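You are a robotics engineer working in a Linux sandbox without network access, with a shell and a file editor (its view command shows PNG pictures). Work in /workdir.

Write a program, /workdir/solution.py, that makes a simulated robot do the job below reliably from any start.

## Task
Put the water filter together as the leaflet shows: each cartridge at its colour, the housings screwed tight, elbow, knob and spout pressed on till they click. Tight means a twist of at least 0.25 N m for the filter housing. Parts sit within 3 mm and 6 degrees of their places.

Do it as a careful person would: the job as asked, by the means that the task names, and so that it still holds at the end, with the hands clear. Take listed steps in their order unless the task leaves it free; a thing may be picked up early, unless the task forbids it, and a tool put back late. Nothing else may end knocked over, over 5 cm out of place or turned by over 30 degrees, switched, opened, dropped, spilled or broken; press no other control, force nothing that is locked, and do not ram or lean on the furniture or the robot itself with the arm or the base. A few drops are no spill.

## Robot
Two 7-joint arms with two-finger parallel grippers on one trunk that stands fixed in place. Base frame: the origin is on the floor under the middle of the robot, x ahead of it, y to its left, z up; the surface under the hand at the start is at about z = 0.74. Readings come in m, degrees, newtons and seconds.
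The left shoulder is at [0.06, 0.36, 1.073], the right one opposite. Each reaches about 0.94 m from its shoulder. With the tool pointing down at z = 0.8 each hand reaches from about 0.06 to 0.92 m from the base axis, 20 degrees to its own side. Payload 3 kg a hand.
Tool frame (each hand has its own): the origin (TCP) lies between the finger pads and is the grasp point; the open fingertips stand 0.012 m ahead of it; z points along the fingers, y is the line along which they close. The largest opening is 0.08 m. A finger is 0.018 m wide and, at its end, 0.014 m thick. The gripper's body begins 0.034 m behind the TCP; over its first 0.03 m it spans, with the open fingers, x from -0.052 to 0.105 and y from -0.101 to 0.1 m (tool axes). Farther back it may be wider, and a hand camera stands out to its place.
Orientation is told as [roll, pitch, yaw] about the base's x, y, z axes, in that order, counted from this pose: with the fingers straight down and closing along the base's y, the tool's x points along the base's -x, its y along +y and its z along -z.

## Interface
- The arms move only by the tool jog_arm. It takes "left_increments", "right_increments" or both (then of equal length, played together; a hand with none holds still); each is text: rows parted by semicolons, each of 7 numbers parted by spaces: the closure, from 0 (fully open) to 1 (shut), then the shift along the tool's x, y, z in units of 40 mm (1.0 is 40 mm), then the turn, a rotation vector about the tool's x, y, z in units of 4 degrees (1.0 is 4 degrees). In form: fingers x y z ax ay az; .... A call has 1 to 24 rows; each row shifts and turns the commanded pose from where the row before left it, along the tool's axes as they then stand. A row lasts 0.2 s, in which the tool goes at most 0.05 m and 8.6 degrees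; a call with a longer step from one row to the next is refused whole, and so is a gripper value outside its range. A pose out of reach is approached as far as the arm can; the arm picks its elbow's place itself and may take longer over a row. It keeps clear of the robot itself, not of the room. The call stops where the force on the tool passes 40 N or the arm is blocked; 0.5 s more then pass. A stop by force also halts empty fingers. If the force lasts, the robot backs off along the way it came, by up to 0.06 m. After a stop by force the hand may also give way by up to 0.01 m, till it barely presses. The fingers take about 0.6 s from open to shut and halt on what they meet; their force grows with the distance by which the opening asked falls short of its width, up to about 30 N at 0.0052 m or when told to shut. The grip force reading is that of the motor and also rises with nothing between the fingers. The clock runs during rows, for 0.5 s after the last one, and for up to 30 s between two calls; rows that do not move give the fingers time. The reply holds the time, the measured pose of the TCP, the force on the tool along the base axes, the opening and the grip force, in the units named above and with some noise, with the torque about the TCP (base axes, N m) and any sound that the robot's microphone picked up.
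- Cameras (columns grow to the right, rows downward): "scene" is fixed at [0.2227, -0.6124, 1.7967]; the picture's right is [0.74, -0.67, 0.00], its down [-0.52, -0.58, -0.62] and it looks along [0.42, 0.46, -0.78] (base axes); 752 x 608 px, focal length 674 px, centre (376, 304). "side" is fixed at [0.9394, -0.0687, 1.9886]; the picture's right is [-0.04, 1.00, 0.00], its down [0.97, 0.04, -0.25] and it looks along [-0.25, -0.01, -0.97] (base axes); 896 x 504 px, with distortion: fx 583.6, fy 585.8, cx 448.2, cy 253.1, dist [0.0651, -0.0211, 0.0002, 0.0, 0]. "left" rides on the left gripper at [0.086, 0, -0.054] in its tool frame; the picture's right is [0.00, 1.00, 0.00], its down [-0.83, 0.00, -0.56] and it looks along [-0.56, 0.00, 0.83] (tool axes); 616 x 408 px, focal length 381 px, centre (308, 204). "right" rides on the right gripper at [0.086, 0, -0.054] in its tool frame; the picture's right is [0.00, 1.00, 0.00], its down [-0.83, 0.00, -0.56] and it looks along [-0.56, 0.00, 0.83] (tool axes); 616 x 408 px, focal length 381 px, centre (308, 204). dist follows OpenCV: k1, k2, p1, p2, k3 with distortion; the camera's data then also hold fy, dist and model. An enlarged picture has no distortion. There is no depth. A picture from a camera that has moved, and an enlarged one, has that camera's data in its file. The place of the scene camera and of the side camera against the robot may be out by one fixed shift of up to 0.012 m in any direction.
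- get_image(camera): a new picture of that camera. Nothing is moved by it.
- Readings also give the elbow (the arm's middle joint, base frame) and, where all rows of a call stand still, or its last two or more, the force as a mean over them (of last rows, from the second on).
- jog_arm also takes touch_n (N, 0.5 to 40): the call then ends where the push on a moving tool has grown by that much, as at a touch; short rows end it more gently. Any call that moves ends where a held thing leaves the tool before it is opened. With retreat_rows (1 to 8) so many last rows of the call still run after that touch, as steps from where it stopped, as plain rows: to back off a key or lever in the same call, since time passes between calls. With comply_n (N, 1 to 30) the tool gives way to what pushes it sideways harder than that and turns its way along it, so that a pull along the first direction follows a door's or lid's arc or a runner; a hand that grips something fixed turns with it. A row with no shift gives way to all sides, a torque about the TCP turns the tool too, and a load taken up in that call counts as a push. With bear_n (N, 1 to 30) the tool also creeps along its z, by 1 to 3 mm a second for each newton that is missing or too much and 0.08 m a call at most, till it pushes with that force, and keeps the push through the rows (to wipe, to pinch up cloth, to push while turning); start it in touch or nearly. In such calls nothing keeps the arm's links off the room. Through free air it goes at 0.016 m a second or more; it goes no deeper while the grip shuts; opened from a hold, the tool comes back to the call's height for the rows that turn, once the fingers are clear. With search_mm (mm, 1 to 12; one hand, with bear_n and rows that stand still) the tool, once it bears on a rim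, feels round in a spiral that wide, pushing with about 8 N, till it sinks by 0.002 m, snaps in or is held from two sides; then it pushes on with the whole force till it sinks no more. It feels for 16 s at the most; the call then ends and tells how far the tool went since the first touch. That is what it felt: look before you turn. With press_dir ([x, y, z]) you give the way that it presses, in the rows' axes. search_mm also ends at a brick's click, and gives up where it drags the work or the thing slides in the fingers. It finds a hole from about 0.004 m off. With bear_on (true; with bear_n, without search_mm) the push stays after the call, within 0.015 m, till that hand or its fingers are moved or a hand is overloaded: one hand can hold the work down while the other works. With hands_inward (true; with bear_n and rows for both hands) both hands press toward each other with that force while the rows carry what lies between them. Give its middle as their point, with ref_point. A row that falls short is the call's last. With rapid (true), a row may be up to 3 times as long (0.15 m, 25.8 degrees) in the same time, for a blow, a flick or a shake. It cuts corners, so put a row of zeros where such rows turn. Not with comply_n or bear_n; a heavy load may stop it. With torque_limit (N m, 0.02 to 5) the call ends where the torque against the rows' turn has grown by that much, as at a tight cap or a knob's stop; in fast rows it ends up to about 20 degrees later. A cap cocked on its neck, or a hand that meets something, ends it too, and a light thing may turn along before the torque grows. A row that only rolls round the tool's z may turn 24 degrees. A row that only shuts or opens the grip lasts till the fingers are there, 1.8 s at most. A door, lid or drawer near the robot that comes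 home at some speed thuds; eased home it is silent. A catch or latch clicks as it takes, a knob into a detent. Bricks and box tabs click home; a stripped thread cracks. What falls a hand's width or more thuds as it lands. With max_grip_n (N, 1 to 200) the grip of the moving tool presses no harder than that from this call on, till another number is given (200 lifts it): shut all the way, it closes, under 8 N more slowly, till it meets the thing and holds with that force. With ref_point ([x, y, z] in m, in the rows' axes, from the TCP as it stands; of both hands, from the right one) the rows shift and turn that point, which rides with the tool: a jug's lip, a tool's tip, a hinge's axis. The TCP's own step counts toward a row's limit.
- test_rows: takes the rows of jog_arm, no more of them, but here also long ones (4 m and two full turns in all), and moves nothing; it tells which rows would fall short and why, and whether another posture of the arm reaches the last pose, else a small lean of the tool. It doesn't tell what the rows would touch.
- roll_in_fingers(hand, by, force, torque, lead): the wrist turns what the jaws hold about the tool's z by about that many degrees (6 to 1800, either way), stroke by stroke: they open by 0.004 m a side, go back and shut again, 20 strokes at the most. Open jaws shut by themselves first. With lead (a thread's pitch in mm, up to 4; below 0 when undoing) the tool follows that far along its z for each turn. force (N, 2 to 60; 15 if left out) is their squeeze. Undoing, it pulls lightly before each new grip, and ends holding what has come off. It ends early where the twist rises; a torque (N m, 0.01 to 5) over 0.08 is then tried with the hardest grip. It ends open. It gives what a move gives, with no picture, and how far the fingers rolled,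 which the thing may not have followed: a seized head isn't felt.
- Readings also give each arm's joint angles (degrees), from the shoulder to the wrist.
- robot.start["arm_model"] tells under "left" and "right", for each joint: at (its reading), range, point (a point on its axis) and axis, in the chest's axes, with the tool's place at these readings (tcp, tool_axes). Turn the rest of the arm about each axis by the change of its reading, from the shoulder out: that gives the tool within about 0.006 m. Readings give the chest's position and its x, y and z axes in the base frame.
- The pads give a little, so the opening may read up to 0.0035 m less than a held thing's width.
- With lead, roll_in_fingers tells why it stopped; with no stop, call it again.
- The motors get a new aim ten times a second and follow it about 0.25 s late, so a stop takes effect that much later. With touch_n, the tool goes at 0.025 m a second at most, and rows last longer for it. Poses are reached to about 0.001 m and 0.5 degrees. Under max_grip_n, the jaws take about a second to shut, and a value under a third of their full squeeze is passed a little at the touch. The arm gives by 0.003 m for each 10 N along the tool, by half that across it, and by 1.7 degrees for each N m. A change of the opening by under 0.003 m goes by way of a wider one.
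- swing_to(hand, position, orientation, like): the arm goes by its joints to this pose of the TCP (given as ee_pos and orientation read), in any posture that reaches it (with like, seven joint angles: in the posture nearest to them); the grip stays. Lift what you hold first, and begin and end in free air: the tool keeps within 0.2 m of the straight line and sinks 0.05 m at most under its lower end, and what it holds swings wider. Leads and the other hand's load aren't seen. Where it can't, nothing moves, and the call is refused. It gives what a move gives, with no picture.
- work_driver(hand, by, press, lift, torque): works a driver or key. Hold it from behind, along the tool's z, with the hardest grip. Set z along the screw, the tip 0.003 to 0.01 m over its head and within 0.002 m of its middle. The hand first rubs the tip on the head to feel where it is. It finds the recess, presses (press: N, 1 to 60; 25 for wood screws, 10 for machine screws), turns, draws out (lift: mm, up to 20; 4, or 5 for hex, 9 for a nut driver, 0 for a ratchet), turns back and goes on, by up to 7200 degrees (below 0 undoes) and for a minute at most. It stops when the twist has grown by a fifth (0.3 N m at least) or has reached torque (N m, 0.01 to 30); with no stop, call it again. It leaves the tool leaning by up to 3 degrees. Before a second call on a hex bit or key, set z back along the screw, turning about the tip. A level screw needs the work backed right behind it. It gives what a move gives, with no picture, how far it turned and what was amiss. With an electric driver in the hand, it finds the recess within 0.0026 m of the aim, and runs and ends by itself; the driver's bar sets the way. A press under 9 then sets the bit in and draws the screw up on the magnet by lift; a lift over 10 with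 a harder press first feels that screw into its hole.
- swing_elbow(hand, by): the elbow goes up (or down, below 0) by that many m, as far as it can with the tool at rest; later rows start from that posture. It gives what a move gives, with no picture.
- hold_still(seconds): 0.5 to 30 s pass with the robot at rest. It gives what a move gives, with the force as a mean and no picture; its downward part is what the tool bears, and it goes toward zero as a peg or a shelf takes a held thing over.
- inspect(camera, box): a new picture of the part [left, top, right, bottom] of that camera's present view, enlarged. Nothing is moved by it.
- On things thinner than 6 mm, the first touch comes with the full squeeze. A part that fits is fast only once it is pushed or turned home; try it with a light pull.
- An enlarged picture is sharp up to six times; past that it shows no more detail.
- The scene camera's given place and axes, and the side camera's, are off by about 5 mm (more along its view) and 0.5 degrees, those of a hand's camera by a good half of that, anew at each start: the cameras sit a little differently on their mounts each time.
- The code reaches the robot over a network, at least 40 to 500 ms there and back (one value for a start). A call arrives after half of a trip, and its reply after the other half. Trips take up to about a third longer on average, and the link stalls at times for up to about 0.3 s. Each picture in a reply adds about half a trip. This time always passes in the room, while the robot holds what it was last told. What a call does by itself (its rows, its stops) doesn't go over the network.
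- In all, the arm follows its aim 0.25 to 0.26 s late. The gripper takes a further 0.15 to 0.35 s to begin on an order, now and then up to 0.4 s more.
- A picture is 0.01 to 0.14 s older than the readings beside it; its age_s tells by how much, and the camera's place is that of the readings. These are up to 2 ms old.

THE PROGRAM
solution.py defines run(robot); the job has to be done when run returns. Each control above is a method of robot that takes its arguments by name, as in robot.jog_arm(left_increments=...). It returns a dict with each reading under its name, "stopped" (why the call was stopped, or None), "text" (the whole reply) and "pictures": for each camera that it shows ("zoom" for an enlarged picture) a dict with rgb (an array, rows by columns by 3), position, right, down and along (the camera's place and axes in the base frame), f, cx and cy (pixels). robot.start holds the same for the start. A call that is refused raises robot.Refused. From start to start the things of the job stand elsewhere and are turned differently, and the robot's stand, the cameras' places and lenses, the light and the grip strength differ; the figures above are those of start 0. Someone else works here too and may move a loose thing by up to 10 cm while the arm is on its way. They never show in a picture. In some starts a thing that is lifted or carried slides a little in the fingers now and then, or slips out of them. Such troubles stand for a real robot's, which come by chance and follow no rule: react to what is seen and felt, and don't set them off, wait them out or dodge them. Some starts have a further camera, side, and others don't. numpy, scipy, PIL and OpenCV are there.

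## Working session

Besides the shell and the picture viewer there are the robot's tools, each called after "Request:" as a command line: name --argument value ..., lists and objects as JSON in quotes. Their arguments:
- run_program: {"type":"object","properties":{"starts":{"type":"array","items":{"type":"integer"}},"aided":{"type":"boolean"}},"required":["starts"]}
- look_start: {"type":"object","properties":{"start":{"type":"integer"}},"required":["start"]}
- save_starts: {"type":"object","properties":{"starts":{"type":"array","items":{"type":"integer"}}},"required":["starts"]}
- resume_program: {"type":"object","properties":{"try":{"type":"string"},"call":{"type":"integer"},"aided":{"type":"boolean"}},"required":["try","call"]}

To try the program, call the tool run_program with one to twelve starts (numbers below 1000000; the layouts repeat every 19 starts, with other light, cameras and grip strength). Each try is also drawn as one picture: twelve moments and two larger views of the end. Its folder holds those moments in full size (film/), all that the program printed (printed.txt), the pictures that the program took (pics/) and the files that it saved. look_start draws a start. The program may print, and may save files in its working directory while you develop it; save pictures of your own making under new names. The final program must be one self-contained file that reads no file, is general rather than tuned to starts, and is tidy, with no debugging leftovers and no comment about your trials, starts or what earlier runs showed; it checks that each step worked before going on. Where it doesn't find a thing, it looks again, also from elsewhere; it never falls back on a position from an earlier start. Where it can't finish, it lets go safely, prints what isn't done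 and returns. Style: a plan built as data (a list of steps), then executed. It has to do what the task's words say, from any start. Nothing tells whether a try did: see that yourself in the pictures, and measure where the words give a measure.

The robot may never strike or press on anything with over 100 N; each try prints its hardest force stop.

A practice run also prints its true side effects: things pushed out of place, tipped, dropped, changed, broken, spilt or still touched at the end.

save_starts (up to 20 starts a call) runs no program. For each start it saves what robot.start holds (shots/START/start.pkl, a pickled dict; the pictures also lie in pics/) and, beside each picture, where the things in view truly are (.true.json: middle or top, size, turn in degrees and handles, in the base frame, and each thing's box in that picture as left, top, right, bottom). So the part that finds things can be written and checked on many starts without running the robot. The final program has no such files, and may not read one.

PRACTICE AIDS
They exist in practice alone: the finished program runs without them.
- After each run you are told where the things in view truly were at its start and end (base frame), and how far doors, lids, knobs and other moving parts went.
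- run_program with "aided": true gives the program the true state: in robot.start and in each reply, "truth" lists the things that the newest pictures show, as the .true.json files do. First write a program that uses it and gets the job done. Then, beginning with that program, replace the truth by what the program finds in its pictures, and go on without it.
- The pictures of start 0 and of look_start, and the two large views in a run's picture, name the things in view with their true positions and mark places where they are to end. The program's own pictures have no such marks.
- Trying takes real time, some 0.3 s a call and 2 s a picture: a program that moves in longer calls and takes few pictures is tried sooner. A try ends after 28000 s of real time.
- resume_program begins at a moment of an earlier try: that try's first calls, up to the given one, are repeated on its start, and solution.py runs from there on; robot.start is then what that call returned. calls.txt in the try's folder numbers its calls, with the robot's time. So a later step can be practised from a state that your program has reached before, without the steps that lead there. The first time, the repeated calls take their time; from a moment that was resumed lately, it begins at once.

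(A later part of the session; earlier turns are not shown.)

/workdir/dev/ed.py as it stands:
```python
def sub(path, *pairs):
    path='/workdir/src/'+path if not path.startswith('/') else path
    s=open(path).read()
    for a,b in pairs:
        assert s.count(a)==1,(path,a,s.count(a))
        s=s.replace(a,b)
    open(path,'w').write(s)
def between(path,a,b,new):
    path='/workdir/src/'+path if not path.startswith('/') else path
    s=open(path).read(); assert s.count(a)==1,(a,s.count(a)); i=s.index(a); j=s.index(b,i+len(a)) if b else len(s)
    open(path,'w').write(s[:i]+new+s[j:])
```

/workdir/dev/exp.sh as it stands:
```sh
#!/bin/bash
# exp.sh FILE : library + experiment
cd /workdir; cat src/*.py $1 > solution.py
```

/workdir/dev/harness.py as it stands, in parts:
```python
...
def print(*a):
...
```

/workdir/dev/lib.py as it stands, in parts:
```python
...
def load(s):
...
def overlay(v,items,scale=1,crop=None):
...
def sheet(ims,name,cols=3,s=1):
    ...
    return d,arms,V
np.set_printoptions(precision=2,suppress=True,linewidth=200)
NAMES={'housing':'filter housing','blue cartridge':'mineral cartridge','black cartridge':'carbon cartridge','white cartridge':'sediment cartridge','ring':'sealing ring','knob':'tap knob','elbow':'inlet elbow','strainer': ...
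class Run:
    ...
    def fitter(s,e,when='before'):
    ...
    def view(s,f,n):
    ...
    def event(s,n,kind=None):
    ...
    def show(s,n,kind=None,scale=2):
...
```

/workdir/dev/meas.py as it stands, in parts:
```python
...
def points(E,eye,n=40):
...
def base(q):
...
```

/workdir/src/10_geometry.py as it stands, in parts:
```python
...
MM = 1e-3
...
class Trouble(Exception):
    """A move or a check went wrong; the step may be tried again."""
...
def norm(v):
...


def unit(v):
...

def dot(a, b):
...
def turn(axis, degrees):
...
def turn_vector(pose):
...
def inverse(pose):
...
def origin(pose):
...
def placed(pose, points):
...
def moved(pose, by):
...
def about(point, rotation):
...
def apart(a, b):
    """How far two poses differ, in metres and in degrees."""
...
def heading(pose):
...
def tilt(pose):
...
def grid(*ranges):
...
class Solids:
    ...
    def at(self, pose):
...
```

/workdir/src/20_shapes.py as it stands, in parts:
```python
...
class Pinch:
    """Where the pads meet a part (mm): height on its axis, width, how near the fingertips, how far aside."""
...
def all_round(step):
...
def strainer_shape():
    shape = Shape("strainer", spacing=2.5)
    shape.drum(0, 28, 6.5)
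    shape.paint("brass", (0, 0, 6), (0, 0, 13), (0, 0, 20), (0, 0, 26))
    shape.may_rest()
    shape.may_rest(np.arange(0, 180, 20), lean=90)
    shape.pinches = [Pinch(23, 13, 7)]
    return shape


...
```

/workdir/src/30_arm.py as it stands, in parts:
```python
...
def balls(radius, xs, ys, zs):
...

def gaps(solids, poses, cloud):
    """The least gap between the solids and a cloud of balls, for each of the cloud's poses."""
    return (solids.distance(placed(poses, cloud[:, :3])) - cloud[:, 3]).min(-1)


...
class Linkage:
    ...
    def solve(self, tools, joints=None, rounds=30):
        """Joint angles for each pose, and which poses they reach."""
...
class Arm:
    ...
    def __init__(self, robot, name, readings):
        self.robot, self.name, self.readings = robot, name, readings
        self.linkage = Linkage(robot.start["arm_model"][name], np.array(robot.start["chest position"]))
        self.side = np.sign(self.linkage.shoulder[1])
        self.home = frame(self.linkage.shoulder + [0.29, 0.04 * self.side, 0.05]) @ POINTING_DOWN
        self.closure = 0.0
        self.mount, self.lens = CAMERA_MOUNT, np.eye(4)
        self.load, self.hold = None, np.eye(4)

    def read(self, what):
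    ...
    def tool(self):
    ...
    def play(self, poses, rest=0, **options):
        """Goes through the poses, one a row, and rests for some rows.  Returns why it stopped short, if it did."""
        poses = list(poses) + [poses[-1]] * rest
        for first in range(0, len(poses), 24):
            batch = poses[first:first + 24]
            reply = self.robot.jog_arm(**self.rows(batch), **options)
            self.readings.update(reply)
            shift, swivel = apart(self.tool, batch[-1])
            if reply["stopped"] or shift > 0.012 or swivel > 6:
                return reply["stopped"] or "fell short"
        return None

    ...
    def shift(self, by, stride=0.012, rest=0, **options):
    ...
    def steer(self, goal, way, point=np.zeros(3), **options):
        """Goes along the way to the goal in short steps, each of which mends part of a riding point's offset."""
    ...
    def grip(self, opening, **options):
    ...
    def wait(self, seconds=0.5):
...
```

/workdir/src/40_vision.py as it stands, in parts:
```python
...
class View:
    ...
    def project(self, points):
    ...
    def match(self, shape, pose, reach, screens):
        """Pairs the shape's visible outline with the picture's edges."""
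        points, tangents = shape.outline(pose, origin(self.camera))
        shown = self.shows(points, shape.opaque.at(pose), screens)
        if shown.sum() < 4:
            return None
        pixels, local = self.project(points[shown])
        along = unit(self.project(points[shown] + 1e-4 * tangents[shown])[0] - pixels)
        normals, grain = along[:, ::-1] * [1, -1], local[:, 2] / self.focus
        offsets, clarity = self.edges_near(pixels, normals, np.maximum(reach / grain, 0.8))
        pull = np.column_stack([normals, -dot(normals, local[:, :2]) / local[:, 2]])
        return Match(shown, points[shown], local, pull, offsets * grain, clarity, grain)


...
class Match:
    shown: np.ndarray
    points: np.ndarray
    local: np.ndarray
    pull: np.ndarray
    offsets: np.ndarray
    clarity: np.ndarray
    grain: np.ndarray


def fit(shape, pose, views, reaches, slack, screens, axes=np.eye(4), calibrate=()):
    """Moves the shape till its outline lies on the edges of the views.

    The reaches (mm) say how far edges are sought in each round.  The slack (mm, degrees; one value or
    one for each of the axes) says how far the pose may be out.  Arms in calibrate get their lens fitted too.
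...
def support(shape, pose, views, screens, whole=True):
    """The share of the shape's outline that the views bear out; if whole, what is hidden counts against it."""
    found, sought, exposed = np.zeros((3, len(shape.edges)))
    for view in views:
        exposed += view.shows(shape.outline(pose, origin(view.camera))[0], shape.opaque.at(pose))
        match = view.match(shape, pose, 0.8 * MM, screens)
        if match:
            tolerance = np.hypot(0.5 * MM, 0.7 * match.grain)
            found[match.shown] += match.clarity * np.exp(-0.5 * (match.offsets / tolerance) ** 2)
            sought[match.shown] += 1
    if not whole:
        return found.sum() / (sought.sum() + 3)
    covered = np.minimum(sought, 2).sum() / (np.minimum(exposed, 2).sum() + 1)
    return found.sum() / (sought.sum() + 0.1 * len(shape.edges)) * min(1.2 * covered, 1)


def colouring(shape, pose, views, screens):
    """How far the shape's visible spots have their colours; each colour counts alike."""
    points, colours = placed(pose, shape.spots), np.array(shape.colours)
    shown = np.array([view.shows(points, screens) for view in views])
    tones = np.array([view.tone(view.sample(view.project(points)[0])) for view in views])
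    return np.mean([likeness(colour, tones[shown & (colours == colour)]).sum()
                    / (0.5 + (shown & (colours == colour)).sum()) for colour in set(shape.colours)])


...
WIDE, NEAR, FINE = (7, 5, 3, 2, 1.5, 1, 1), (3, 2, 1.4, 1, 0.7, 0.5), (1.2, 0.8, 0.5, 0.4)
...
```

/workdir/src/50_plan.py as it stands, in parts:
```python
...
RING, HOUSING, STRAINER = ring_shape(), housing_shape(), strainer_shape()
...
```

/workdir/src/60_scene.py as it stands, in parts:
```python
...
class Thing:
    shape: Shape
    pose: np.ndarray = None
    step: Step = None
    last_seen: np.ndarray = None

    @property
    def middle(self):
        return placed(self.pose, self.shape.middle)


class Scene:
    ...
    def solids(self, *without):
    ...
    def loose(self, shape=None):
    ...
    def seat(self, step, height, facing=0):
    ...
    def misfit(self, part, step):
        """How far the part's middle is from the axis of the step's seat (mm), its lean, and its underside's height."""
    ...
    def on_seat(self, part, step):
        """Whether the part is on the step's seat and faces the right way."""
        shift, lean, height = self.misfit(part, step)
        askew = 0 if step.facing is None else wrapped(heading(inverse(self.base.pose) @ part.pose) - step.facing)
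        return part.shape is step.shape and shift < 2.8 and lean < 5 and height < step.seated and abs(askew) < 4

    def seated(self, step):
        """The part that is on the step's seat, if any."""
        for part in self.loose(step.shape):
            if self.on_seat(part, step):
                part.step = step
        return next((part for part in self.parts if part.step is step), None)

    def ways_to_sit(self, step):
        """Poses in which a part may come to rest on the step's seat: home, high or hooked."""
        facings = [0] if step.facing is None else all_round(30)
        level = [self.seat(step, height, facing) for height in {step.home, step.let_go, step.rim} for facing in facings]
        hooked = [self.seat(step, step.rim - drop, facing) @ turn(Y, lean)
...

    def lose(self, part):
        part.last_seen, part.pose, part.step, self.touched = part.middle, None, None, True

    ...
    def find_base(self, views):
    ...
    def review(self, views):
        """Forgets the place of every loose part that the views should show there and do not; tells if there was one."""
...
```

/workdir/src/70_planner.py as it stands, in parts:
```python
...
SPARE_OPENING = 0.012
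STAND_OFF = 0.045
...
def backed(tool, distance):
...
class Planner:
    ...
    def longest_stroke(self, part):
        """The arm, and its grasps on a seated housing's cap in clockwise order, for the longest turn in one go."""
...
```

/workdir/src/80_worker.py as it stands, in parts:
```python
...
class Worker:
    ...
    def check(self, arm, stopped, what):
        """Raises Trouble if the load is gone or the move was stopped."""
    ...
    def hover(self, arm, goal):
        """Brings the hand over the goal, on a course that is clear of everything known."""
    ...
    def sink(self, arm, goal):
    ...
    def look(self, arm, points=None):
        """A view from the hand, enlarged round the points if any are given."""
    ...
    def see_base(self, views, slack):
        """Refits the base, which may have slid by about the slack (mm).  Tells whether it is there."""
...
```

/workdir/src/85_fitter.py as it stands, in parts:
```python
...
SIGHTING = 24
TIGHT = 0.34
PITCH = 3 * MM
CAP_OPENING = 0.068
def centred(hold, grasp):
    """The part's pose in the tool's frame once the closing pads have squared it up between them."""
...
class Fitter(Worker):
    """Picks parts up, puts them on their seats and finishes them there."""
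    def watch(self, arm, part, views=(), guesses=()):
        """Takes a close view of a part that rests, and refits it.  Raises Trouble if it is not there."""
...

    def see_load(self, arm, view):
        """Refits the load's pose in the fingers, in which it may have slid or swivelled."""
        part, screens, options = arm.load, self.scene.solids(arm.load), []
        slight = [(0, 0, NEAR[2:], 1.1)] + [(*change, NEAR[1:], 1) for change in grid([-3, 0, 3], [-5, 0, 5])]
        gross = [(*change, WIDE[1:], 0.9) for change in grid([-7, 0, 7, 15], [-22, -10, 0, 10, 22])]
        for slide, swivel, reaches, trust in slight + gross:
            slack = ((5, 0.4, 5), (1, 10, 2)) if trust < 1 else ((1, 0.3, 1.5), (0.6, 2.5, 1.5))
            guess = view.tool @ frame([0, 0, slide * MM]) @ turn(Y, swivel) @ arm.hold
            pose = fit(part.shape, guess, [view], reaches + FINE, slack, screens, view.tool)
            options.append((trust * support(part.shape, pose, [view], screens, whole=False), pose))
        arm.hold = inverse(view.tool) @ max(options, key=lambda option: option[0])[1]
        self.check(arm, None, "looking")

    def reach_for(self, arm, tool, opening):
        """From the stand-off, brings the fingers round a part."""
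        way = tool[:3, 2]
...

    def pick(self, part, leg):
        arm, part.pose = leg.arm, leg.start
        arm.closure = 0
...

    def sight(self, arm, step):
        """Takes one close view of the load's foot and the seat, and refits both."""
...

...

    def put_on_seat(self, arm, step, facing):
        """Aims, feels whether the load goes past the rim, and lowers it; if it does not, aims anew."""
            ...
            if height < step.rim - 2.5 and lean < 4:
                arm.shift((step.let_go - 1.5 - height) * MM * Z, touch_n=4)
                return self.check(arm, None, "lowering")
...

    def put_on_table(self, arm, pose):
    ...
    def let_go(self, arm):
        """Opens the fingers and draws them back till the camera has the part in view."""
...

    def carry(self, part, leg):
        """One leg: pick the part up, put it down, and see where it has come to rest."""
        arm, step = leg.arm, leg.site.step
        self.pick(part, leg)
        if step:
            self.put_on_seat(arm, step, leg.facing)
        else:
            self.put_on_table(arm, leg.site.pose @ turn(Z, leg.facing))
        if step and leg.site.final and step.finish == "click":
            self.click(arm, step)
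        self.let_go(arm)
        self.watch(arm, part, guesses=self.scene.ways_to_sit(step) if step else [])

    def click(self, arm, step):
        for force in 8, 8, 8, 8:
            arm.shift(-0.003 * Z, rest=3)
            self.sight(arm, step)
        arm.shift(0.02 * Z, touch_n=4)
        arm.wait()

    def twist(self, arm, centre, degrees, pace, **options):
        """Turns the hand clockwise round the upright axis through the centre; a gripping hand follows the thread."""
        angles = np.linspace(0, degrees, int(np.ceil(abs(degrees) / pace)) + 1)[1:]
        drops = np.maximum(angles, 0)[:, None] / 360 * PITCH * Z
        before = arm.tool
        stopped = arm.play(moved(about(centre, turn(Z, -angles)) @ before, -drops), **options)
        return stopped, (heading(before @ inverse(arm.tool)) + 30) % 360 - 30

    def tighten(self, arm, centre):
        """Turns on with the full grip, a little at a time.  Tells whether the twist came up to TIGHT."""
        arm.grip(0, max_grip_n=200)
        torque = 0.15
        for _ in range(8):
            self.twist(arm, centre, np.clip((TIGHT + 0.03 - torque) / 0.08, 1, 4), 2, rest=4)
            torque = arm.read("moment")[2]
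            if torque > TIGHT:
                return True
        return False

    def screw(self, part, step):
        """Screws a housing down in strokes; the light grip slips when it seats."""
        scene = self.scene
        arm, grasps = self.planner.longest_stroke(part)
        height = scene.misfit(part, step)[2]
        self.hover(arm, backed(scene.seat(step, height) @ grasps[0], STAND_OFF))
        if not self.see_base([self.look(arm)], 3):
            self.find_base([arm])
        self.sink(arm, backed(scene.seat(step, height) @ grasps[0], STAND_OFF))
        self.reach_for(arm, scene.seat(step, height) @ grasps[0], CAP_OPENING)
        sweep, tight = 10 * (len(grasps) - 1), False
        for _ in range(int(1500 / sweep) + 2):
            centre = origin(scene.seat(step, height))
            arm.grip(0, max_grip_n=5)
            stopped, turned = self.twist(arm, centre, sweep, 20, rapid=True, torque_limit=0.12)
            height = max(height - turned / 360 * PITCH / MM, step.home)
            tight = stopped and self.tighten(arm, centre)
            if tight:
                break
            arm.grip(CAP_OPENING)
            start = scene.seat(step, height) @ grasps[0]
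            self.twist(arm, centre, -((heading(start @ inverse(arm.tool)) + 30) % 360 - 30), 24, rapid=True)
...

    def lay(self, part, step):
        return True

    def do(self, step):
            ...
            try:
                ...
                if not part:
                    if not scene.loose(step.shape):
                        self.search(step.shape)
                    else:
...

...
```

```bash
cd /workdir; dev/lg 014_start6 12 | cut -c1-150 | sed -n '9,18p'; for s in 2 11; do dev/lg 014_start$s 9 | cut -c1-175 | grep -v "get_image\|swing" | awk '/^#/||/^[a-z]/||/TOUCH|heard|touch_n: 3|max_grip|inspect/{print}' | head -26; done;  dev/lg 014_start6 3 6 | grep -B6 -A2 slipped | cut -c1-150
```

```text
 621 t945 r (3,0.72) [827.7 -280.1 798.1] [4.3,34.9,-95.0] F [0.04,-0.04,0.05] M [0.01,0.01,-0.02] w 0.0217 
 622 t947 r (1,0.72) {touch_n: 8} [829.8 -263.9 775.5] [3.8,35.1,-95.8] F [-0.7,-0.3,0.1] M [-0.02,0.01,0.0] w 0.0217 
 623 t948 r (1,0.72) {touch_n: 8} [830.4 -261.5 772.9] [3.8,35.1,-95.8] F [-0.3,0.9,1.0] M [-0.01,-0.05,-0.01] w 0.0217 
 624 t948 r (1,0.72) {touch_n: 8} [831.4 -260.6 769.1] [4.0,34.6,-95.7] F [1.1,-3.7,-0.2] M [-0.03,-0.02,0.06] w 0.0211 
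 625 t949 r (1,0.72) {touch_n: 8} [832. -260. 767.8] [3.9,34.7,-95.7] F [0.7,-5.7,4.1] M [0.05,0.13,0.11] w 0.0217 
 626 t950 r (1,1.00) {max_grip_n: 200} [831.5 -257.6 766.5] [4.0,34.7,-95.6] F [-0.19,-2.87,3.87] M [0.05,0.01,0.01] w 0.0092 
 627 t952 r (3,1.00) {touch_n: 10} [831. -258.1 796.4] [3.9,34.7,-95.7] F [-0.2,-0.6,-0.8] M [-0.02,0.0,0.02] w 0.0092 
 628 t953 r (4,1.00) [829.9 -260. 948.9] [3.8,34.6,-95.8] F [-0.4,1.0,-0.3] M [0.05,-0.01,0.02] w 0.0001 
 629 t954 r (24,1.00) [830.4 -260. 949.4] [3.9,34.7,-95.7] F [-0.6,-0.3,-0.7] M [0.02,0.0,0.0] w 0.0001 [r1 the held thing left the tool
spout clicked onto its post: the spout slipped out
# STEP 9 strainer in the inlet at call 289 real 704s cpu 43s
# LEG strainer [784.6 -161.3 762. ] tilt 0 -> home right p0 a-20 t20 r150/-140 c0.6
 297 inspect right [231.0,185.0,385.0,287.0] pic 51
# watch strainer [785.8 -161.2 748.2] err [1.8 -0.2 0.2] tilt 0.0/0 hd -0/140.0
 302 t496 r (1,1.00) {max_grip_n: 200} [783.6 -160.5 776.4] [0.0,19.9,150.2] F [0.04,0.05,0.03] M [0.0,-0.03,-0.02] w 0.0124 
# load strainer dtool [-11.6 0.1 9.6] [0. -27.1 0.1] sup 0.81 err [-0.2 0.8 -11.8] tilt 26.9/0 hd 70/-151.0
# base True [1.1 0.4 0. ] 0.11 sup 0.76 err [0.8 2.7 16.9] tilt 0.1/0 hd 0/-90.0
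 310 inspect right [189.0,228.0,430.0,387.0] pic 53
# load strainer dtool [-0. -0. 0.2] [0. -0.2 0.3] sup 0.78 err [6.1 0.2 -10.5] tilt 0.5/27 hd 30/168.0
# base True [0.8 -0.2 0. ] -0.07 sup 0.71 err [1.6 2.5 17. ] tilt 0.1/0 hd -0/-90.0
 315 t513 r (2,1.00) {touch_n: 3} [614.7 230.3 825.2] [0.5,47.0,-179.5] F [-0.1,-0.4,-0.5] M [0.0,0.02,-0.01] w 0.0124 
 316 inspect right [171.0,222.0,449.0,406.0] pic 54
# load strainer dtool [0.2 -0.1 0.4] [0. 0.6 0.3] sup 0.74 err [6.1 0.1 -11.3] tilt 0.4/27 hd 30/168.0
# base True [0.2 -0.4 0. ] -0.11 sup 0.67 err [1.8 2.1 17. ] tilt 0.1/0 hd -0/-90.0
 321 inspect right [235.0,169.0,389.0,271.0] pic 55
# watch strainer [623.3 229.4 797. ] err [3.7 0.7 14. ] tilt 2.2/49 hd -0/164.0
# carried strainer (array([5.6,2.1,56.8]),np.False_)
# LEG strainer [623.7 229.7 811. ] tilt 2 -> home right p0 a-20 t18 r-150/-140 c0.8
 326 inspect right [235.0,185.0,389.0,287.0] pic 57
# watch strainer [621.1 229.7 794.1] err [1. 2.2 11. ] tilt 6.2/49 hd -0/164.0
 331 t533 r (1,1.00) {max_grip_n: 200} [618.6 231.3 823.6] [5.9,17.3,-148.3] F [-0.03,0.03,0.04] M [-0.01,0.02,0.01] w 0.0 
strainer in the inlet: the fingers closed to 0.000 m on the strainer
# LEG strainer [621. 231.2 808. ] tilt 6 -> home left p0 a-20 t26 r110/-140 c0.9
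strainer in the inlet: things have been moved
# base True [-2.2 -0.8 0.1] 0.01 sup 0.67 err [-0.4 1.3 17.1] tilt 0.1/0 hd 0/-90.0
strainer in the inlet: no strainer is to be seen
# STEP 9 strainer in the inlet at call 371 real 1008s cpu 45s
# LEG strainer [853. -29.5 755. ] tilt 0 -> home right p0 a-30 t30 r-140/120 c2.4
 378 inspect right [230.0,182.0,384.0,284.0] pic 56
# watch strainer [851.9 -31.6 735.9] err [1. -0.6 -4.1] tilt 0.6/0 hd -0/94.0
 384 t669 r (1,1.00) {max_grip_n: 200} [849.8 -34.3 764.8] [-0.3,29.7,-140.2] F [-0.02,0.09,-0.05] M [0.02,0.01,-0.01] w 0.0124 
# load strainer dtool [-10.8 0.6 5.9] [0. -17.5 0.1] sup 0.76 err [-1.6 1.4 -15.1] tilt 17.7/1 hd -100/-6.0
# base True [0.9 0. 0. ] 0.09 sup 0.80 err [0.7 1.3 17.5] tilt 0.1/0 hd 0/-90.0
 391 inspect right [147.0,195.0,468.0,408.0] pic 58
# load strainer dtool [0. 0.1 0. ] [0. 0.1 0. ] sup 0.76 err [0.7 -2.9 -15.3] tilt 0.2/18 hd -90/6.0
# base True [-0. -0.2 0. ] 0.12 sup 0.65 err [0.7 1.1 17.5] tilt 0.1/0 hd 0/-90.0
 396 t688 r (2,1.00) {touch_n: 3} [672.8 86.4 823.4] [0.2,47.1,130.4] F [0.3,-0.9,-0.1] M [-0.01,-0.01,-0.01] w 0.0124 
 397 inspect right [136.0,180.0,481.0,408.0] pic 59
# load strainer dtool [0.2 0.3 0.5] [0.1 -0.2 0.4] sup 0.75 err [1.1 -3.5 -15.3] tilt 0.6/17 hd -90/6.0
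# base True [-0.2 -0.2 0. ] 0.14 sup 0.68 err [0.5 0.9 17.5] tilt 0.1/0 hd 0/-90.0
 402 inspect right [234.0,175.0,388.0,277.0] pic 60
strainer in the inlet: the strainer is not where it was
# base True [0.4 1.2 -0. ] 0.11 sup 0.74 err [0.9 2.2 17.5] tilt 0.1/0 hd 0/-90.0
strainer in the inlet: no grasp reaches it
strainer in the inlet: no grasp reaches it
strainer in the inlet: no grasp reaches it
strainer in the inlet: no grasp reaches it
strainer in the inlet: no grasp reaches it
strainer in the inlet: no grasp reaches it
strainer in the inlet: no grasp reaches it
# END real 1086s cpu 49s pics 63
 113 t176 l (1,0.41) {touch_n: 8} [806.2 384.5 837.5] [-0.1,0.0,89.9] F [-0.6,-1.2,-0.4] M [-0.01,-0.04,-0.04] w 0.0466 
 114 t177 l (1,0.41) {touch_n: 8} [807. 385.9 832.9] [-0.1,0.0,89.9] F [-0.5,0.2,0.7] M [0.0,0.01,0.01] w 0.0466 
 115 t177 l (1,0.41) {touch_n: 8} [806.9 385.9 827.7] [-0.1,0.0,89.9] F [0.5,-0.3,-0.5] M [-0.04,0.0,0.03] w 0.0466 
 116 t179 l (1,1.00) {max_grip_n: 200} [806.2 385.3 827. ] [-0.1,0.0,89.9] F [-0.1,0.1,0.07] M [0.0,-0.04,0.01] w 0.0348 
 117 t181 l (3,1.00) {touch_n: 10} [807. 385.9 857.5] [-0.1,0.0,89.9] F [-0.4,0.7,-0.2] M [0.03,0.0,-0.01] w 0.036 
 118 t182 l (3,1.00) [808.7 387.6 913.7] [-0.5,0.0,89.9] F [-1.0,1.9,2.3] M [-0.02,-0.06,0.0] w 0.0 [r3 the held thing left the tool
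white cartridge at its colour: the white cartridge slipped out
 119 t183 l (1,0.85) [809.2 386.4 910.8] [-0.1,0.0,89.9] F [0.06,0.03,-0.05] M [0.01,0.04,-0.01] w 0.0118 
 120 t185 l (4,0.85) [808.3 387.6 956.3] [-0.1,-0.1,89.9] F [-0.2,-0.1,-0.9] M [-0.02,0.0,0.03] w 0.0118 
```

```bash
cd /workdir/dev; python - <<'E'
from lib import *
ims=[]
for r,ns in ('014_start2',(310,)),('014_start11',(391,)):
    R=Run(r); ev=[e for e in R.events if e['kind']=='see_load' and e['after']['n']<=ns[0]][-2]; h=ev['hold'][1][1]
    for n in ns:
        e=R.event(n,'see_load'); f=R.fitter(e,'after'); v=R.view(f,n); a=f.arms[1]
        p=fit(STRAINER,v.tool@h,[v],NEAR[1:]+FINE,((1, 0.3, 1.5), (0.6, 2.5, 1.5)),f.scene.solids(a.load),v.tool)
        print(support(STRAINER,p,[v],f.scene.solids(a.load),whole=False))
        ims.append(overlay(v,[(STRAINER,v.tool@a.hold,(255,0,0)),(STRAINER,p,(0,255,0))],2,(placed(p,STRAINER.middle),400)))
R=Run('014_start6')
e=[e for e in R.events if e['kind']=='watch' and e['after']['n']>615][0]; n=e['after']['n']; print(n)
ims.append(R.show(n,'watch',1))
sheet(ims,'a.png',3)
E
```

```text
0.7657991222043647
0.5805144342026564
620
```

View /workdir/view/a.png

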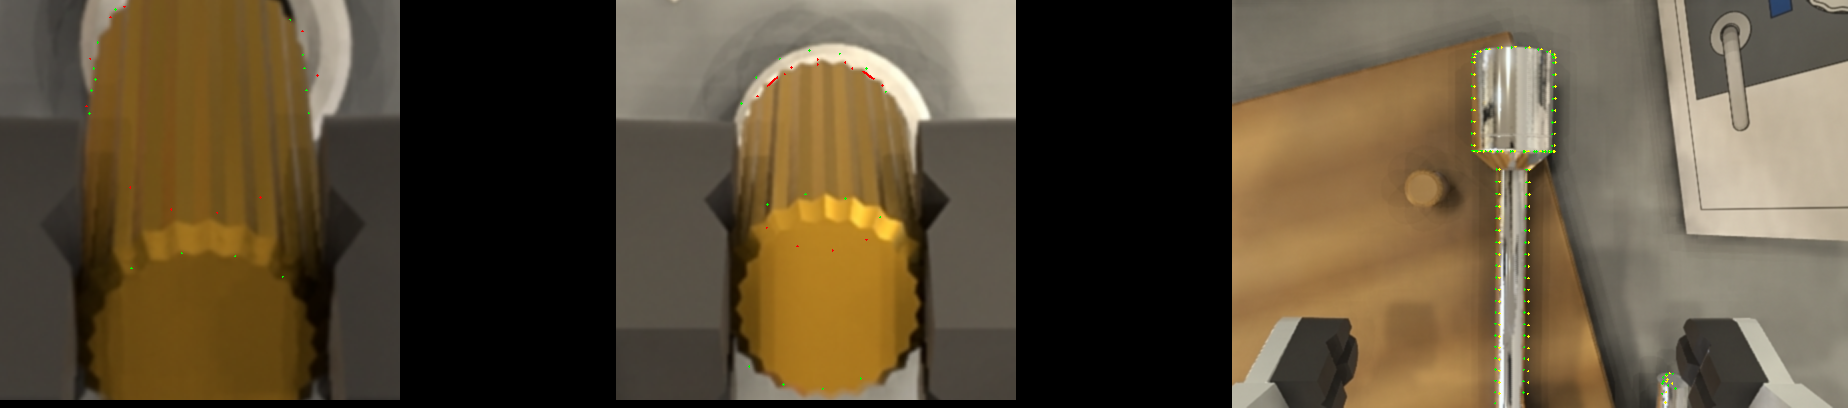

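```bash
cd /workdir; cat > /tmp/e2.py <<'E'
import pickle
def run(robot):
    S=pickle.load(open('/workdir/runs/014_start6/start.pkl','rb')); S.update({k:v for k,v in robot.start.items() if k!='pictures'})
    class P:
        start=S; Refused=robot.Refused
        def __getattr__(s,n): return getattr(robot,n)
    f=Fitter(P()); a=f.arms[1]; a.closure=1; c=np.array([.677,.0795,0])
    def tr():
        T=robot.get_image(camera='right')['truth']
        return [(t['name'][:6],t['centre'],t['yaw']) for t in T if t['name'][0] in 'iw']
    def say(w,st=None): print(w,round(a.tool[2,3]*1e3,1),a.readings.get('right_mean force'),a.readings['right_moment'],[l for l in a.readings['text'].split('\n') if 'heard' in l],a.readings.get('heard'),st and st[:40])
    f.twist(a,c,25,6); say('turned'); print(tr())
    for k in range(11): say('down',a.shift(-0.0015*Z,rest=3))
    print(tr(), [k for k in a.readings if 'left' not in k and 'right' not in k])
    for k in range(5):
        st=a.play([about(c,turn(Z,5))@a.tool],rest=3); say('back',st)
    print(tr())
    for k in range(7): say('up',a.shift(0.0015*Z,rest=3))
    print(tr())
E
dev/exp.sh /tmp/e2.py
```

```text
(no output)
```

Request:
resume_program --try "014_start6" --call 560 --aided true

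```text
start 6: the program ran to its end; ended at 900 s after 28 calls; force stops 0; side effects: wf elbow is still touched; picture: runs/016_start6/film.png
truly, at the start (base frame, m): sealing ring middle [0.616, 0.22, 0.76], turned 92.0 degrees; sediment cartridge middle [0.807, 0.386, 0.795], turned 85.0 degrees; sealing ring middle [0.711, 0.223, 0.76], turned 92.0 degrees; carbon cartridge middle [0.579, 0.376, 0.795], turned -91.0 degrees; sealing ring middle [0.806, 0.226, 0.76], turned 92.0 degrees; mineral cartridge middle [0.68, 0.366, 0.795], turned 167.0 degrees; thimble strainer middle [0.601, -0.46, 0.762], turned 24.0 degrees; filter housing middle [0.647, -0.372, 0.802], turned -99.0 degrees; filter housing middle [0.738, -0.535, 0.767], turned -168.0 degrees; filter housing middle [0.831, -0.428, 0.802], turned -166.0 degrees; inlet elbow middle [0.656, -0.256, 0.77], turned -158.0 degrees; tap knob middle [0.71, -0.237, 0.76], turned -79.0 degrees; swivel spout middle [0.854, -0.275, 0.758], turned -8.0 degrees; cartridge board middle [0.709, 0.278, 0.75], turned -88.0 degrees; water filter base middle [0.717, -0.022, 0.768], turned -90.0 degrees; housing board middle [0.711, -0.327, 0.754], turned -82.0 degrees
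truly, at the end (base frame, m): sealing ring middle [0.616, 0.22, 0.76], turned 92.0 degrees; sediment cartridge middle [0.742, 0.064, 0.821], turned 45.0 degrees; sealing ring middle [0.742, 0.064, 0.776], turned 83.0 degrees; carbon cartridge middle [0.579, 0.376, 0.795], turned -91.0 degrees; sealing ring middle [0.806, 0.226, 0.76], turned 92.0 degrees; mineral cartridge middle [0.68, 0.366, 0.795], turned 167.0 degrees; thimble strainer middle [0.674, 0.078, 0.788], turned -126.0 degrees; filter housing middle [0.743, 0.065, 0.833], turned 98.0 degrees; filter housing middle [0.738, -0.535, 0.767], turned -168.0 degrees; filter housing middle [0.831, -0.428, 0.802], turned -166.0 degrees; inlet elbow middle [0.676, 0.087, 0.803], turned -101.0 degrees; tap knob middle [0.71, -0.237, 0.76], turned -79.0 degrees; swivel spout middle [0.854, -0.275, 0.758], turned -8.0 degrees; water filter base middle [0.717, -0.021, 0.768], turned -89.0 degrees; cartridge board middle [0.709, 0.278, 0.75], turned -88.0 degrees; leaflet middle [0.994, -0.057, 0.873], turned -90.0 degrees
turned 817.0 None [0.07, -0.09, 0.01] [] None None
[('inlet ', [0.679, 0.087, 0.807], -107.0), ('water ', [0.718, -0.02, 0.768], -90.0)]
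down 815.1 [2.97, 1.05, 0.84] [0.04, -0.11, -0.02] [] None None
down 814.0 [4.06, 2.01, 0.26] [0.12, -0.11, -0.05] [] None None
down 812.6 [4.07, 1.73, 0.79] [0.05, -0.11, 0.02] [] None None
down 811.3 [4.24, 1.71, 1.13] [0.02, -0.12, 0.02] [] None None
down 809.6 [4.62, 1.42, 1.13] [0.03, -0.12, 0.0] [] None None
down 808.8 [5.82, 3.1, 1.0] [0.08, -0.15, -0.01] [] None None
down 806.7 [6.76, 3.26, -0.58] [0.06, -0.13, 0.01] [] None None
down 806.4 [6.48, 3.62, 1.18] [0.07, -0.14, -0.03] [] None None
down 805.5 [6.61, 4.88, 2.03] [0.04, 0.06, 0.07] ['heard: snap'] snap None
down 805.5 [6.61, 2.78, 4.31] [0.06, 0.1, 0.1] [] snap None
down 805.5 [8.01, 3.72, 6.37] [0.03, 0.1, 0.11] [] snap None
[('inlet ', [0.678, 0.087, 0.796], -107.0), ('water ', [0.717, -0.021, 0.768], -89.0)] ['stopped', 'text', 'time', 'chest position', 'chest axes', 'truth', 'pictures', 'arm_model', 'heard']
back 805.4 [0.65, -1.54, 8.32] [0.01, -0.05, 0.01] [] snap None
back 805.1 [-0.09, -3.83, 10.39] [0.03, -0.07, -0.48] [] snap None
back 804.8 [4.86, -0.16, 7.15] [-0.06, 0.15, -1.02] [] snap None
back 803.9 [5.8, 0.09, 5.73] [-0.16, -0.01, -0.82] [] snap None
back 803.0 [2.55, -2.4, 5.37] [0.01, 0.09, -0.98] [] snap None
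[('inlet ', [0.678, 0.087, 0.796], -103.0), ('water ', [0.717, -0.021, 0.768], -89.0)]
up 803.0 [2.49, -2.28, 3.89] [-0.03, 0.05, -0.93] [] snap None
up 803.1 [3.97, -0.64, 0.6] [0.01, 0.04, -0.74] [] snap None
up 803.1 [4.24, -0.09, -2.66] [0.02, 0.04, -0.66] [] snap None
up 803.0 [3.97, -1.69, -3.66] [0.06, -0.01, -0.72] [] snap None
up 807.9 [-0.69, -3.25, -1.25] [-0.07, -0.01, -0.02] ['heard: pop'] pop None
up 809.3 [-0.38, -3.13, -1.17] [-0.11, -0.01, 0.03] [] pop None
up 810.3 [-0.18, -2.82, -1.28] [-0.03, 0.01, -0.02] [] pop None
[('inlet ', [0.676, 0.087, 0.803], -101.0), ('water ', [0.717, -0.021, 0.768], -89.0)]
```

```bash
cd /workdir/dev; python - <<'E'
from ed import *
sub('30_arm.py',
('        self.load, self.hold = None, np.eye(4)\n','        self.load, self.hold, self.heard = None, np.eye(4), ""\n'),
('''            self.readings.update(reply)
''','''            self.readings.update(reply)
            self.heard += reply.get("heard") or ""
'''))
sub('40_vision.py',
('''        along = unit(self.project(points[shown] + 1e-4 * tangents[shown])[0] - pixels)
        normals, grain = along[:, ::-1] * [1, -1], local[:, 2] / self.focus
''','''        along = (self.project(points[shown] + 1e-4 * tangents[shown])[0] - pixels) / 1e-4
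        normals, grain = unit(along)[:, ::-1] * [1, -1], local[:, 2] / self.focus
'''),
('offsets * grain, clarity, grain)','offsets * grain, clarity, grain, norm(along) * grain)'),
('''    grain: np.ndarray
''','''    grain: np.ndarray
    lengths: np.ndarray

    @property
    def agreement(self):
        return self.clarity * np.exp(-0.5 * (self.offsets / np.hypot(0.5 * MM, 0.7 * self.grain)) ** 2)
'''),
('''            tolerance = np.hypot(0.5 * MM, 0.7 * match.grain)
            found[match.shown] += match.clarity * np.exp(-0.5 * (match.offsets / tolerance) ** 2)
''','''            found[match.shown] += match.agreement
'''),
('def colouring(','''def evidence(shape, pose, view, screens):
    """The length of outline that the view bears out, less a part of the length that it does not."""
    match = view.match(shape, pose, 0.8 * MM, screens)
    return (match.agreement - 0.25) @ np.minimum(match.lengths, 1) if match else 0


def colouring('''))
sub('20_shapes.py',('shape.pinches = [Pinch(23, 13, 7)]','shape.pinches = [Pinch(23, 13, 7), Pinch(21, 13, 11, cost=0.8)]'))
sub('60_scene.py',
('    last_seen: np.ndarray = None\n','    last_seen: np.ndarray = None\n    fast: bool = False\n'),
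('shift < 2.8 and lean < 5 and height < step.seated and abs(askew) < 4','shift < 4.5 and lean < 6 and height < step.seated and abs(askew) < 4.5'),
('''            if self.on_seat(part, step):
''','''            if self.on_seat(part, step) and (part.fast or step.finish != "click"):
'''),
)
between('85_fitter.py','    def see_load(','    def reach_for(','''    def see_load(self, arm, view):
        """Refits the load's pose in the fingers, in which it may have slid down or swivelled."""
        shape, screens, options = arm.load.shape, self.scene.solids(arm.load), []
        slight = [(0, 0, NEAR[2:], 1.15)] + [(*change, NEAR[1:], 1) for change in grid([-3, 0, 3], [-5, 0, 5])]
        gross = [(*change, WIDE[1:], 0.8) for change in grid([-7, 0, 7, 15], [-22, -10, 0, 10, 22])]
        for slide, swivel, reaches, trust in slight + gross:
            slack = ((5, 0.4, 5), (1, 10, 2)) if trust < 1 else ((0.7, 0.3, 1.2), (0.6, 2, 1.5))
            guess = moved(view.tool, -slide * MM * Z) @ turn(Y, swivel) @ arm.hold
            pose = fit(shape, guess, [view], reaches + FINE, slack, screens, view.tool)
            if trust > 1 or gaps(shape.solids.at(pose), view.tool, pad_points(arm.opening)) < 1.5 * MM:
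                options.append((trust * max(evidence(shape, pose, view, screens), 3), pose))
        arm.hold = inverse(view.tool) @ max(options, key=lambda option: option[0])[1]
        self.check(arm, None, "looking")

''')
sub('30_arm.py',('def gaps(','''def pad_points(opening):
    return balls(0, np.linspace(-8, 8, 5), [opening / 2 / MM], np.linspace(-8, 10, 5))


def gaps('''))
between('85_fitter.py','    def pick(','    def sight(','''    def approach(self, part, leg):
        """Brings the hand to its stand-off and sees the part from two sides on the way."""
        arm, part.pose = leg.arm, leg.start
        stand_off = backed(part.pose @ leg.grasp, STAND_OFF)
        aside = stand_off[:3, 1] * np.sign(dot(stand_off[:3, 1], arm.linkage.shoulder - origin(stand_off)))
        lookout = moved(stand_off, 0.06 * aside * [1, 1, 0])
        arm.closure = 0
        self.hover(arm, lookout if arm.linkage.solve(lookout[None])[1][0] else stand_off)
        views = [self.look(arm)]
        if self.scene.review(views):
            raise Trouble("things have been moved")
        self.hover(arm, stand_off)
        self.sink(arm, stand_off)
        self.watch(arm, part, views)
        shift, swivel = apart(part.pose @ leg.grasp, leg.start @ leg.grasp)
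        if shift > 0.008 or swivel > 12:
            raise Trouble(f"the {part.shape.name} lies otherwise than planned")

    def pick(self, part, leg):
        arm, tool = leg.arm, part.pose @ leg.grasp
        self.reach_for(arm, tool, leg.width + SPARE_OPENING)
        arm.grip(0, max_grip_n=200)
        if abs(arm.opening - leg.width) > 0.004:
            self.planner.failed.append((arm, tool))
            raise Trouble(f"the fingers closed to {arm.opening:.3f} m on the {part.shape.name}")
        arm.load, arm.hold, arm.heard = part, centred(inverse(arm.tool) @ part.pose, leg.grasp), ""
        part.step, part.fast = None, False
        self.check(arm, arm.shift(0.03 * Z, touch_n=15), "lifting")

''')
sub('85_fitter.py',
('def put_on_seat(self, arm, step, facing):','def put_on_seat(self, arm, step, facing, bottom):'),
('arm.shift((step.let_go - 1.5 - height) * MM * Z, touch_n=4)','arm.shift((bottom - height) * MM * Z, touch_n=4)'),
)
between('85_fitter.py','    def carry(','    def twist(','''    def carry(self, part, leg):
        """One leg: pick the part up, put it down, and see where it has come to rest."""
        arm, step, final = leg.arm, leg.site.step, leg.site.final
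        self.approach(part, leg)
        if step and self.scene.seated(step):
            return
        self.pick(part, leg)
        if step:
            self.put_on_seat(arm, step, leg.facing, step.let_go - 1.5 if final else step.home + 5)
        else:
            self.put_on_table(arm, leg.site.pose @ turn(Z, leg.facing))
        if step and final and step.finish == "click":
            self.click(arm)
        self.let_go(arm)
        if step:
            self.see_base([self.look(arm)], 1.5)
        if not part.fast:
            self.watch(arm, part, guesses=self.scene.ways_to_sit(step, part) if step else [])

    def click(self, arm):
        """Presses the load down, harder each time, till it is heard to snap."""
        for force in 6, 12, 20:
            if "snap" not in arm.heard:
                arm.shift(-0.012 * Z, touch_n=force)
                self.check(arm, None, "pressing")
        arm.load.fast = arm.heard.rfind("snap") > arm.heard.rfind("pop")

''')
between('85_fitter.py','    def twist(','    def lay(','''    def twist(self, arm, centre, degrees, pace, **options):
        """Turns the hand clockwise round the upright axis through the centre, following the thread if it grips."""
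        angles = np.linspace(0, degrees, int(np.ceil(abs(degrees) / pace)) + 1)[1:]
        drops = np.maximum(angles, 0)[:, None] / 360 * PITCH * Z
        return arm.play(moved(about(centre, turn(Z, -angles)) @ arm.tool, -drops), **options)

    def tighten(self, arm, centre):
        """Turns on with a firm grip, a little at a time.  Tells whether the twist came up to TIGHT."""
        arm.grip(0, max_grip_n=20)
        for nudge in range(10):
            self.twist(arm, centre, 1.8, 2)
            torques = []
            for _ in range(3):
                arm.wait()
                torques.append(arm.read("moment")[2])
            if np.median(torques) > TIGHT and min(torques) > 0.7 * TIGHT:
                return True
            if nudge > 2 and np.median(torques) < 0.08:
                break
        return False

    def screw(self, part, step):
        """Screws a housing down in strokes, with a light grip that slips when it seats, and tightens it."""
        scene = self.scene
        arm, grasps = self.planner.longest_stroke(part)
        height, sweep = scene.misfit(part, step)[2], min(10 * (len(grasps) - 3), 300)
        self.hover(arm, backed(scene.seat(step, height) @ grasps[0], STAND_OFF))
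        if not self.see_base([self.look(arm)], 3):
            self.find_base([arm])
        self.sink(arm, backed(scene.seat(step, height) @ grasps[0], STAND_OFF))
        self.reach_for(arm, scene.seat(step, height) @ grasps[0], CAP_OPENING)
        for _ in range(int(1500 / sweep) + 2):
            centre, start = origin(scene.seat(step, height)), arm.tool
            arm.grip(0, max_grip_n=8)
            stopped = self.twist(arm, centre, sweep, 20, rapid=True, torque_limit=0.12)
            part.fast = (stopped or height < step.home + 0.1) and self.tighten(arm, centre)
            turned = (heading(start @ inverse(arm.tool)) + 10) % 360 - 10
            height = max(height - turned / 360 * PITCH / MM, step.home)
            if part.fast:
                break
            arm.grip(CAP_OPENING)
            self.twist(arm, centre, -max(turned, 1), 24, rapid=True)
            arm.steer(scene.seat(step, height) @ grasps[0], Z)
        part.pose = scene.seat(step, height)
        self.let_go(arm)
        self.watch(arm, part, guesses=scene.ways_to_sit(step, part))
        return part.fast and scene.misfit(part, step)[2] < step.home + 2.5

''')
sub('85_fitter.py',('TIGHT = 0.34','TIGHT = 0.42'))
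between('60_scene.py','    def ways_to_sit(','    def lose(','''    def ways_to_sit(self, step, part=None):
        """Poses in which a part may come to rest on the step's seat: home, high or hooked."""
        if part:
            facings = [heading(inverse(self.base.pose) @ part.pose)]
        else:
            facings = [0] if step.facing is None else all_round(30)
        level = [self.seat(step, height, facing) for height in {step.home, step.let_go} for facing in facings]
        hooked = [self.seat(step, step.rim - drop, facing) @ turn(Y, lean)
                  for drop, lean in ((0, 3), (6, 22), (13, 12)) for facing in all_round(45)]
        return level + hooked * (step.shape is RING)

''')
sub('85_fitter.py',('''            if not scene.loose(step.shape):
                        self.search''','''            if not scene.loose(step.shape):
                        self.search''')) if 0 else None
E
cat > t_load.py <<'E'
from lib import *
for r in sys.argv[1:]:
    R=Run(r); last=None
    for e in R.events:
        if e['kind']!='see_load': last=None if e['kind']=='watch' else last; continue
        n=e['after']['n']; e['before']['room']=([],e['before']['room'][1]); f=R.fitter(e); v=R.view(f,n); a=v.arm
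        if last is not None: a.hold=last
        h0=a.hold; t0=time.time(); f.see_load(a,v); last=a.hold; p=v.tool@a.hold; sh=a.load.shape
        T=[t for t in e['truth'] if t['name']==NAMES[sh.name]]
        if not T: continue
        t=min(T,key=lambda t:norm(origin(p)-t['centre']))
        print(n,sh.name[:9],(origin(a.hold)-origin(h0))*1e3,np.degrees(turn_vector(a.hold@inverse(h0))),'ev',round(evidence(sh,p,v,f.scene.solids(a.load))),'err',(placed(p,sh.middle)-t['centre'])*1e3,round(tilt(p),1),t['tilt'],round(time.time()-t0,1))
E
sed -i 's/precision=2/precision=1/' lib.py; OMP_NUM_THREADS=1 python t_load.py 014_start2 014_start11 012_start6; OMP_NUM_THREADS=1 python t_load.py 014_start6 | grep -v "\[ \?-\?0\.[0-4 ] \+-\?0\.[0-4 ] \+-\?0\.[0-4 ]\] \["
```

```text
59 ring [-0.1  0.2 -2. ] [ 0.  -0.9  0. ] ev 23 err [ 1.   0.3 -1.2] 1.2 2 0.4
62 ring [ 0.2  0.  -0.1] [ 0.1 -0.   0.1] ev 25 err [ 0.5  0.  -0.6] 0.8 2 0.5
68 ring [ 0.  -0.   0.2] [0.1 0.1 0.1] ev 24 err [ 0.6 -0.3 -0.8] 1.0 1 0.5
88 ring [-1.   0.1  2.4] [ 1.  17.7 -0.4] ev 36 err [-0.8  0.2  0.2] 17.6 18 0.4
91 ring [ 0. -0.  0.] [ 0.2 -0.  -0.1] ev 41 err [-0.9  0.3 -0.1] 0.3 1 0.5
97 ring [-0.2  0.   0.2] [-0.1  2.   0.1] ev 37 err [-0.9  0.1  0.2] 2.2 3 0.5
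99 ring [ 0.  -0.   0.1] [-0.1  0.5  0.1] ev 42 err [-0.  -0.1 -0.2] 2.6 3 0.5
105 ring [-0.1  0.1  0.2] [ 0.1 -0.  -0.1] ev 36 err [-0.2  0.2  0.3] 0.2 0 0.5
126 white car [ 0.3  0.2 -0.1] [-0.1 -0.1  0. ] ev 30 err [-0.3 -0.2  0. ] 0.2 0 0.6
129 white car [ 0.  -0.  -0.2] [ 0.1 -0.5  0. ] ev 27 err [-0.4  0.6  0.4] 0.5 0 0.6
136 white car [ 0.3 -0.   0. ] [ 0.   0.3 -0. ] ev 26 err [-0.5  1.   0.7] 0.4 1 0.6
154 housing [ 0.6  0.  -0.2] [-0.1  0.3  0. ] ev 50 err [-0.4  0.1 -0.2] 0.1 0 0.8
157 housing [-0.1  0.   0.1] [-0.1 -0.   0. ] ev 42 err [-1.1 -0.  -0. ] 0.3 0 0.7
164 housing [ 0. -0. -0.] [ 0.   0.1 -0. ] ev 47 err [-0.3  0.  -0. ] 0.3 0 0.7
306 strainer [-3.   0.1  2.3] [-0.  -4.4 -0.1] ev 11 err [ 1.4  1.4 -0.3] 4.4 0 0.3
310 strainer [ 0.3 -0.1  0.1] [0.  0.5 0.1] ev 9 err [2.8 1.5 0.7] 22.9 27 0.3
316 strainer [ 0.2  0.  -0. ] [-0.   0.3 -0.1] ev 8 err [2.4 0.7 0.2] 23.3 27 0.3
59 ring [-0.5  0.3 -1.4] [ 0.1 -1.2  0. ] ev 15 err [ 0.3 -0.4  0.8] 1.3 1 0.4
62 ring [ 0.3  0.5 -0.3] [ 0.3 -0.4  0. ] ev 21 err [ 0.9 -0.5  0.8] 1.1 1 0.5
68 ring [0.  0.1 0.8] [0.2 1.7 0. ] ev 20 err [1.3 0.3 0.1] 1.2 1 0.4
89 ring [ 1.5  0.4 -2.5] [-0.   8.8 -0. ] ev 25 err [0.4 0.1 2.3] 8.7 9 0.5
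92 ring [-0.2  0.2  0.1] [0.3 0.3 0. ] ev 31 err [ 1.5 -0.2  1.7] 0.8 1 0.6
98 ring [-0.3  0.1  0.1] [-0.  -0.2 -0. ] ev 32 err [ 1.3 -0.4  2.1] 0.1 1 0.6
100 ring [-0.1  0.   0.2] [0.2 0.2 0. ] ev 33 err [ 1.2 -0.6  2.1] 0.2 1 0.5
106 ring [-0.6  0.3 -0.1] [-0.1 -1.5 -0. ] ev 30 err [-0.2 -0.3  1.7] 1.0 1 0.5
110 ring [-0.3  0.   0.7] [0.3 0.9 0.1] ev 32 err [-0.3  0.1  1.5] 1.1 2 0.4
113 ring [-0.1  0.   0.2] [ 0.2 -0.1  0. ] ev 34 err [-0.4  0.2  1.5] 0.5 1 0.5
119 ring [-0.2 -0.   0.3] [ 0.  -0.3  0. ] ev 27 err [-0.3 -0.   0.4] 0.4 1 0.4
138 white car [-1.   0.4 -1.3] [ 0.  -0.8 -0. ] ev 28 err [0.9 1.2 2.5] 0.4 0 0.5
141 white car [ 0.  0. -0.] [ 0.2 -0.2  0. ] ev 30 err [1.  0.8 2.1] 0.4 1 0.5
147 white car [ 0.3 -0.1  0.3] [0.2 0.7 0. ] ev 25 err [1.4 0.  2.2] 0.7 1 0.5
169 housing [-0.2 -0.8 -0.5] [0.7 0.1 0.8] ev 38 err [ 1.1 -0.8  0.5] 1.1 1 0.7
172 housing [ 0.  -0.1 -0. ] [0.3 0.1 0.3] ev 45 err [ 1.1 -0.   0.6] 0.8 0 0.7
178 housing [-0.6 -0.  -0.1] [0.  0.2 0. ] ev 47 err [ 1.3 -0.7  0.9] 0.5 0 0.7
388 strainer [-2.3  0.4 -1.6] [-0.1 -0.2 -0.3] ev 9 err [-0.3  1.2 -3.3] 0.4 1 0.3
391 strainer [ 0.   0.2 -0. ] [-0.1  0.1 -0.2] ev 8 err [-0.  -0.3 -3.5] 17.4 18 0.3
397 strainer [0.2 0.  0.1] [-0.   0.5 -0. ] ev 8 err [-0.1 -0.6 -3.3] 17.4 17 0.3
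57 ring [-0.   0.  -2.7] [-0.7 -1.  -0.1] ev 30 err [-0.1 -0.4  1.5] 1.2 2 0.5
60 ring [-0.1 -0.1  0. ] [-0.4 -0.  -0. ] ev 34 err [-0.6 -0.2  0.9] 4.4 4 0.5
98 ring [-0.1 -0.  -1.4] [ 0.  -0.7  0. ] ev 29 err [0.3 0.3 0.8] 0.9 0 0.4
101 ring [ 0.  -0.   0.1] [-0.  -0.2 -0. ] ev 32 err [ 0.  -0.1  1.6] 4.4 4 0.5
119 ring [ 0.5 -0.1 -0.2] [ 0.1 -0.8  0. ] ev 39 err [ 0.3 -0.9  0. ] 0.9 0 0.6
122 ring [ 0.2  0.  -0.1] [0.1 0.  0. ] ev 40 err [-0.5 -0.7  0.6] 0.4 1 0.6
143 ring [-2.6  0.  -0.2] [-1.7  5.3  0.5] ev 21 err [ 2.1 -1.4 -3.2] 5.7 2 0.5
146 ring [-0.  -0.   0.1] [-0.2  0.1  0.1] ev 31 err [ 2.7 -1.6 -3.1] 0.4 4 0.5
69 ring [-0.3  0.   0.6] [ 0.1 -0.1  0. ] ev 29 err [ 0.5  1.  -0.2] 0.0 0 0.4
90 ring [ 0.6  0.2 -1.6] [0.1 6.2 0.1] ev 40 err [ 0.2 -0.6  0.6] 6.4 7 0.4
140 white car [-0.1 -0.4 -0.8] [ 0.5 -0.3  0. ] ev 34 err [-0.5  0.2  0.9] 0.6 1 0.5
173 housing [ 0.7  1.  -0.2] [-0.6  0.1 -0.7] ev 37 err [-0.4  0.8 -0.2] 0.5 1 0.7
176 housing [ 0.  0. -0.] [0.1 0.1 0.1] ev 43 err [-0.4 -0.2  0.1] 0.7 0 0.6
516 strainer [-0. -0.  0.] [ 0.   0.7 -0. ] ev 16 err [ 0.7 -0.4  1. ] 0.4 1 0.4
561 elbow [0. 0. 0.] [-0.  0.  0.] ev 18 err [-0.8 -0.2 -0.1] 0.1 1 0.4
566 elbow [ 0.  0. -0.] [-0.  -0.1 -0.1] ev 15 err [-0.4  0.3  0.2] 0.6 0 0.4
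568 elbow [-0.  0. -0.] [-0.  -0.1 -0. ] ev 16 err [-0.5  0.3  0.2] 0.6 0 0.4
591 knob [-0.8  0.1 -0.2] [-0.1 -2.5 -0. ] ev 11 err [-0.4  0.5 -0.1] 2.8 0 0.4
605 knob [-0.  0. -0.] [-0.1  0.  -0. ] ev 9 err [-0.4  1.2  0.5] 0.5 3 0.5
607 knob [-0.  0. -0.] [-0.1 -0.1 -0. ] ev 9 err [-0.3  0.1  0.6] 0.4 3 0.5
609 knob [ 0.  0. -0.] [-0.1  0.1 -0. ] ev 9 err [-0.3  0.1  0.3] 0.3 3 0.5
```

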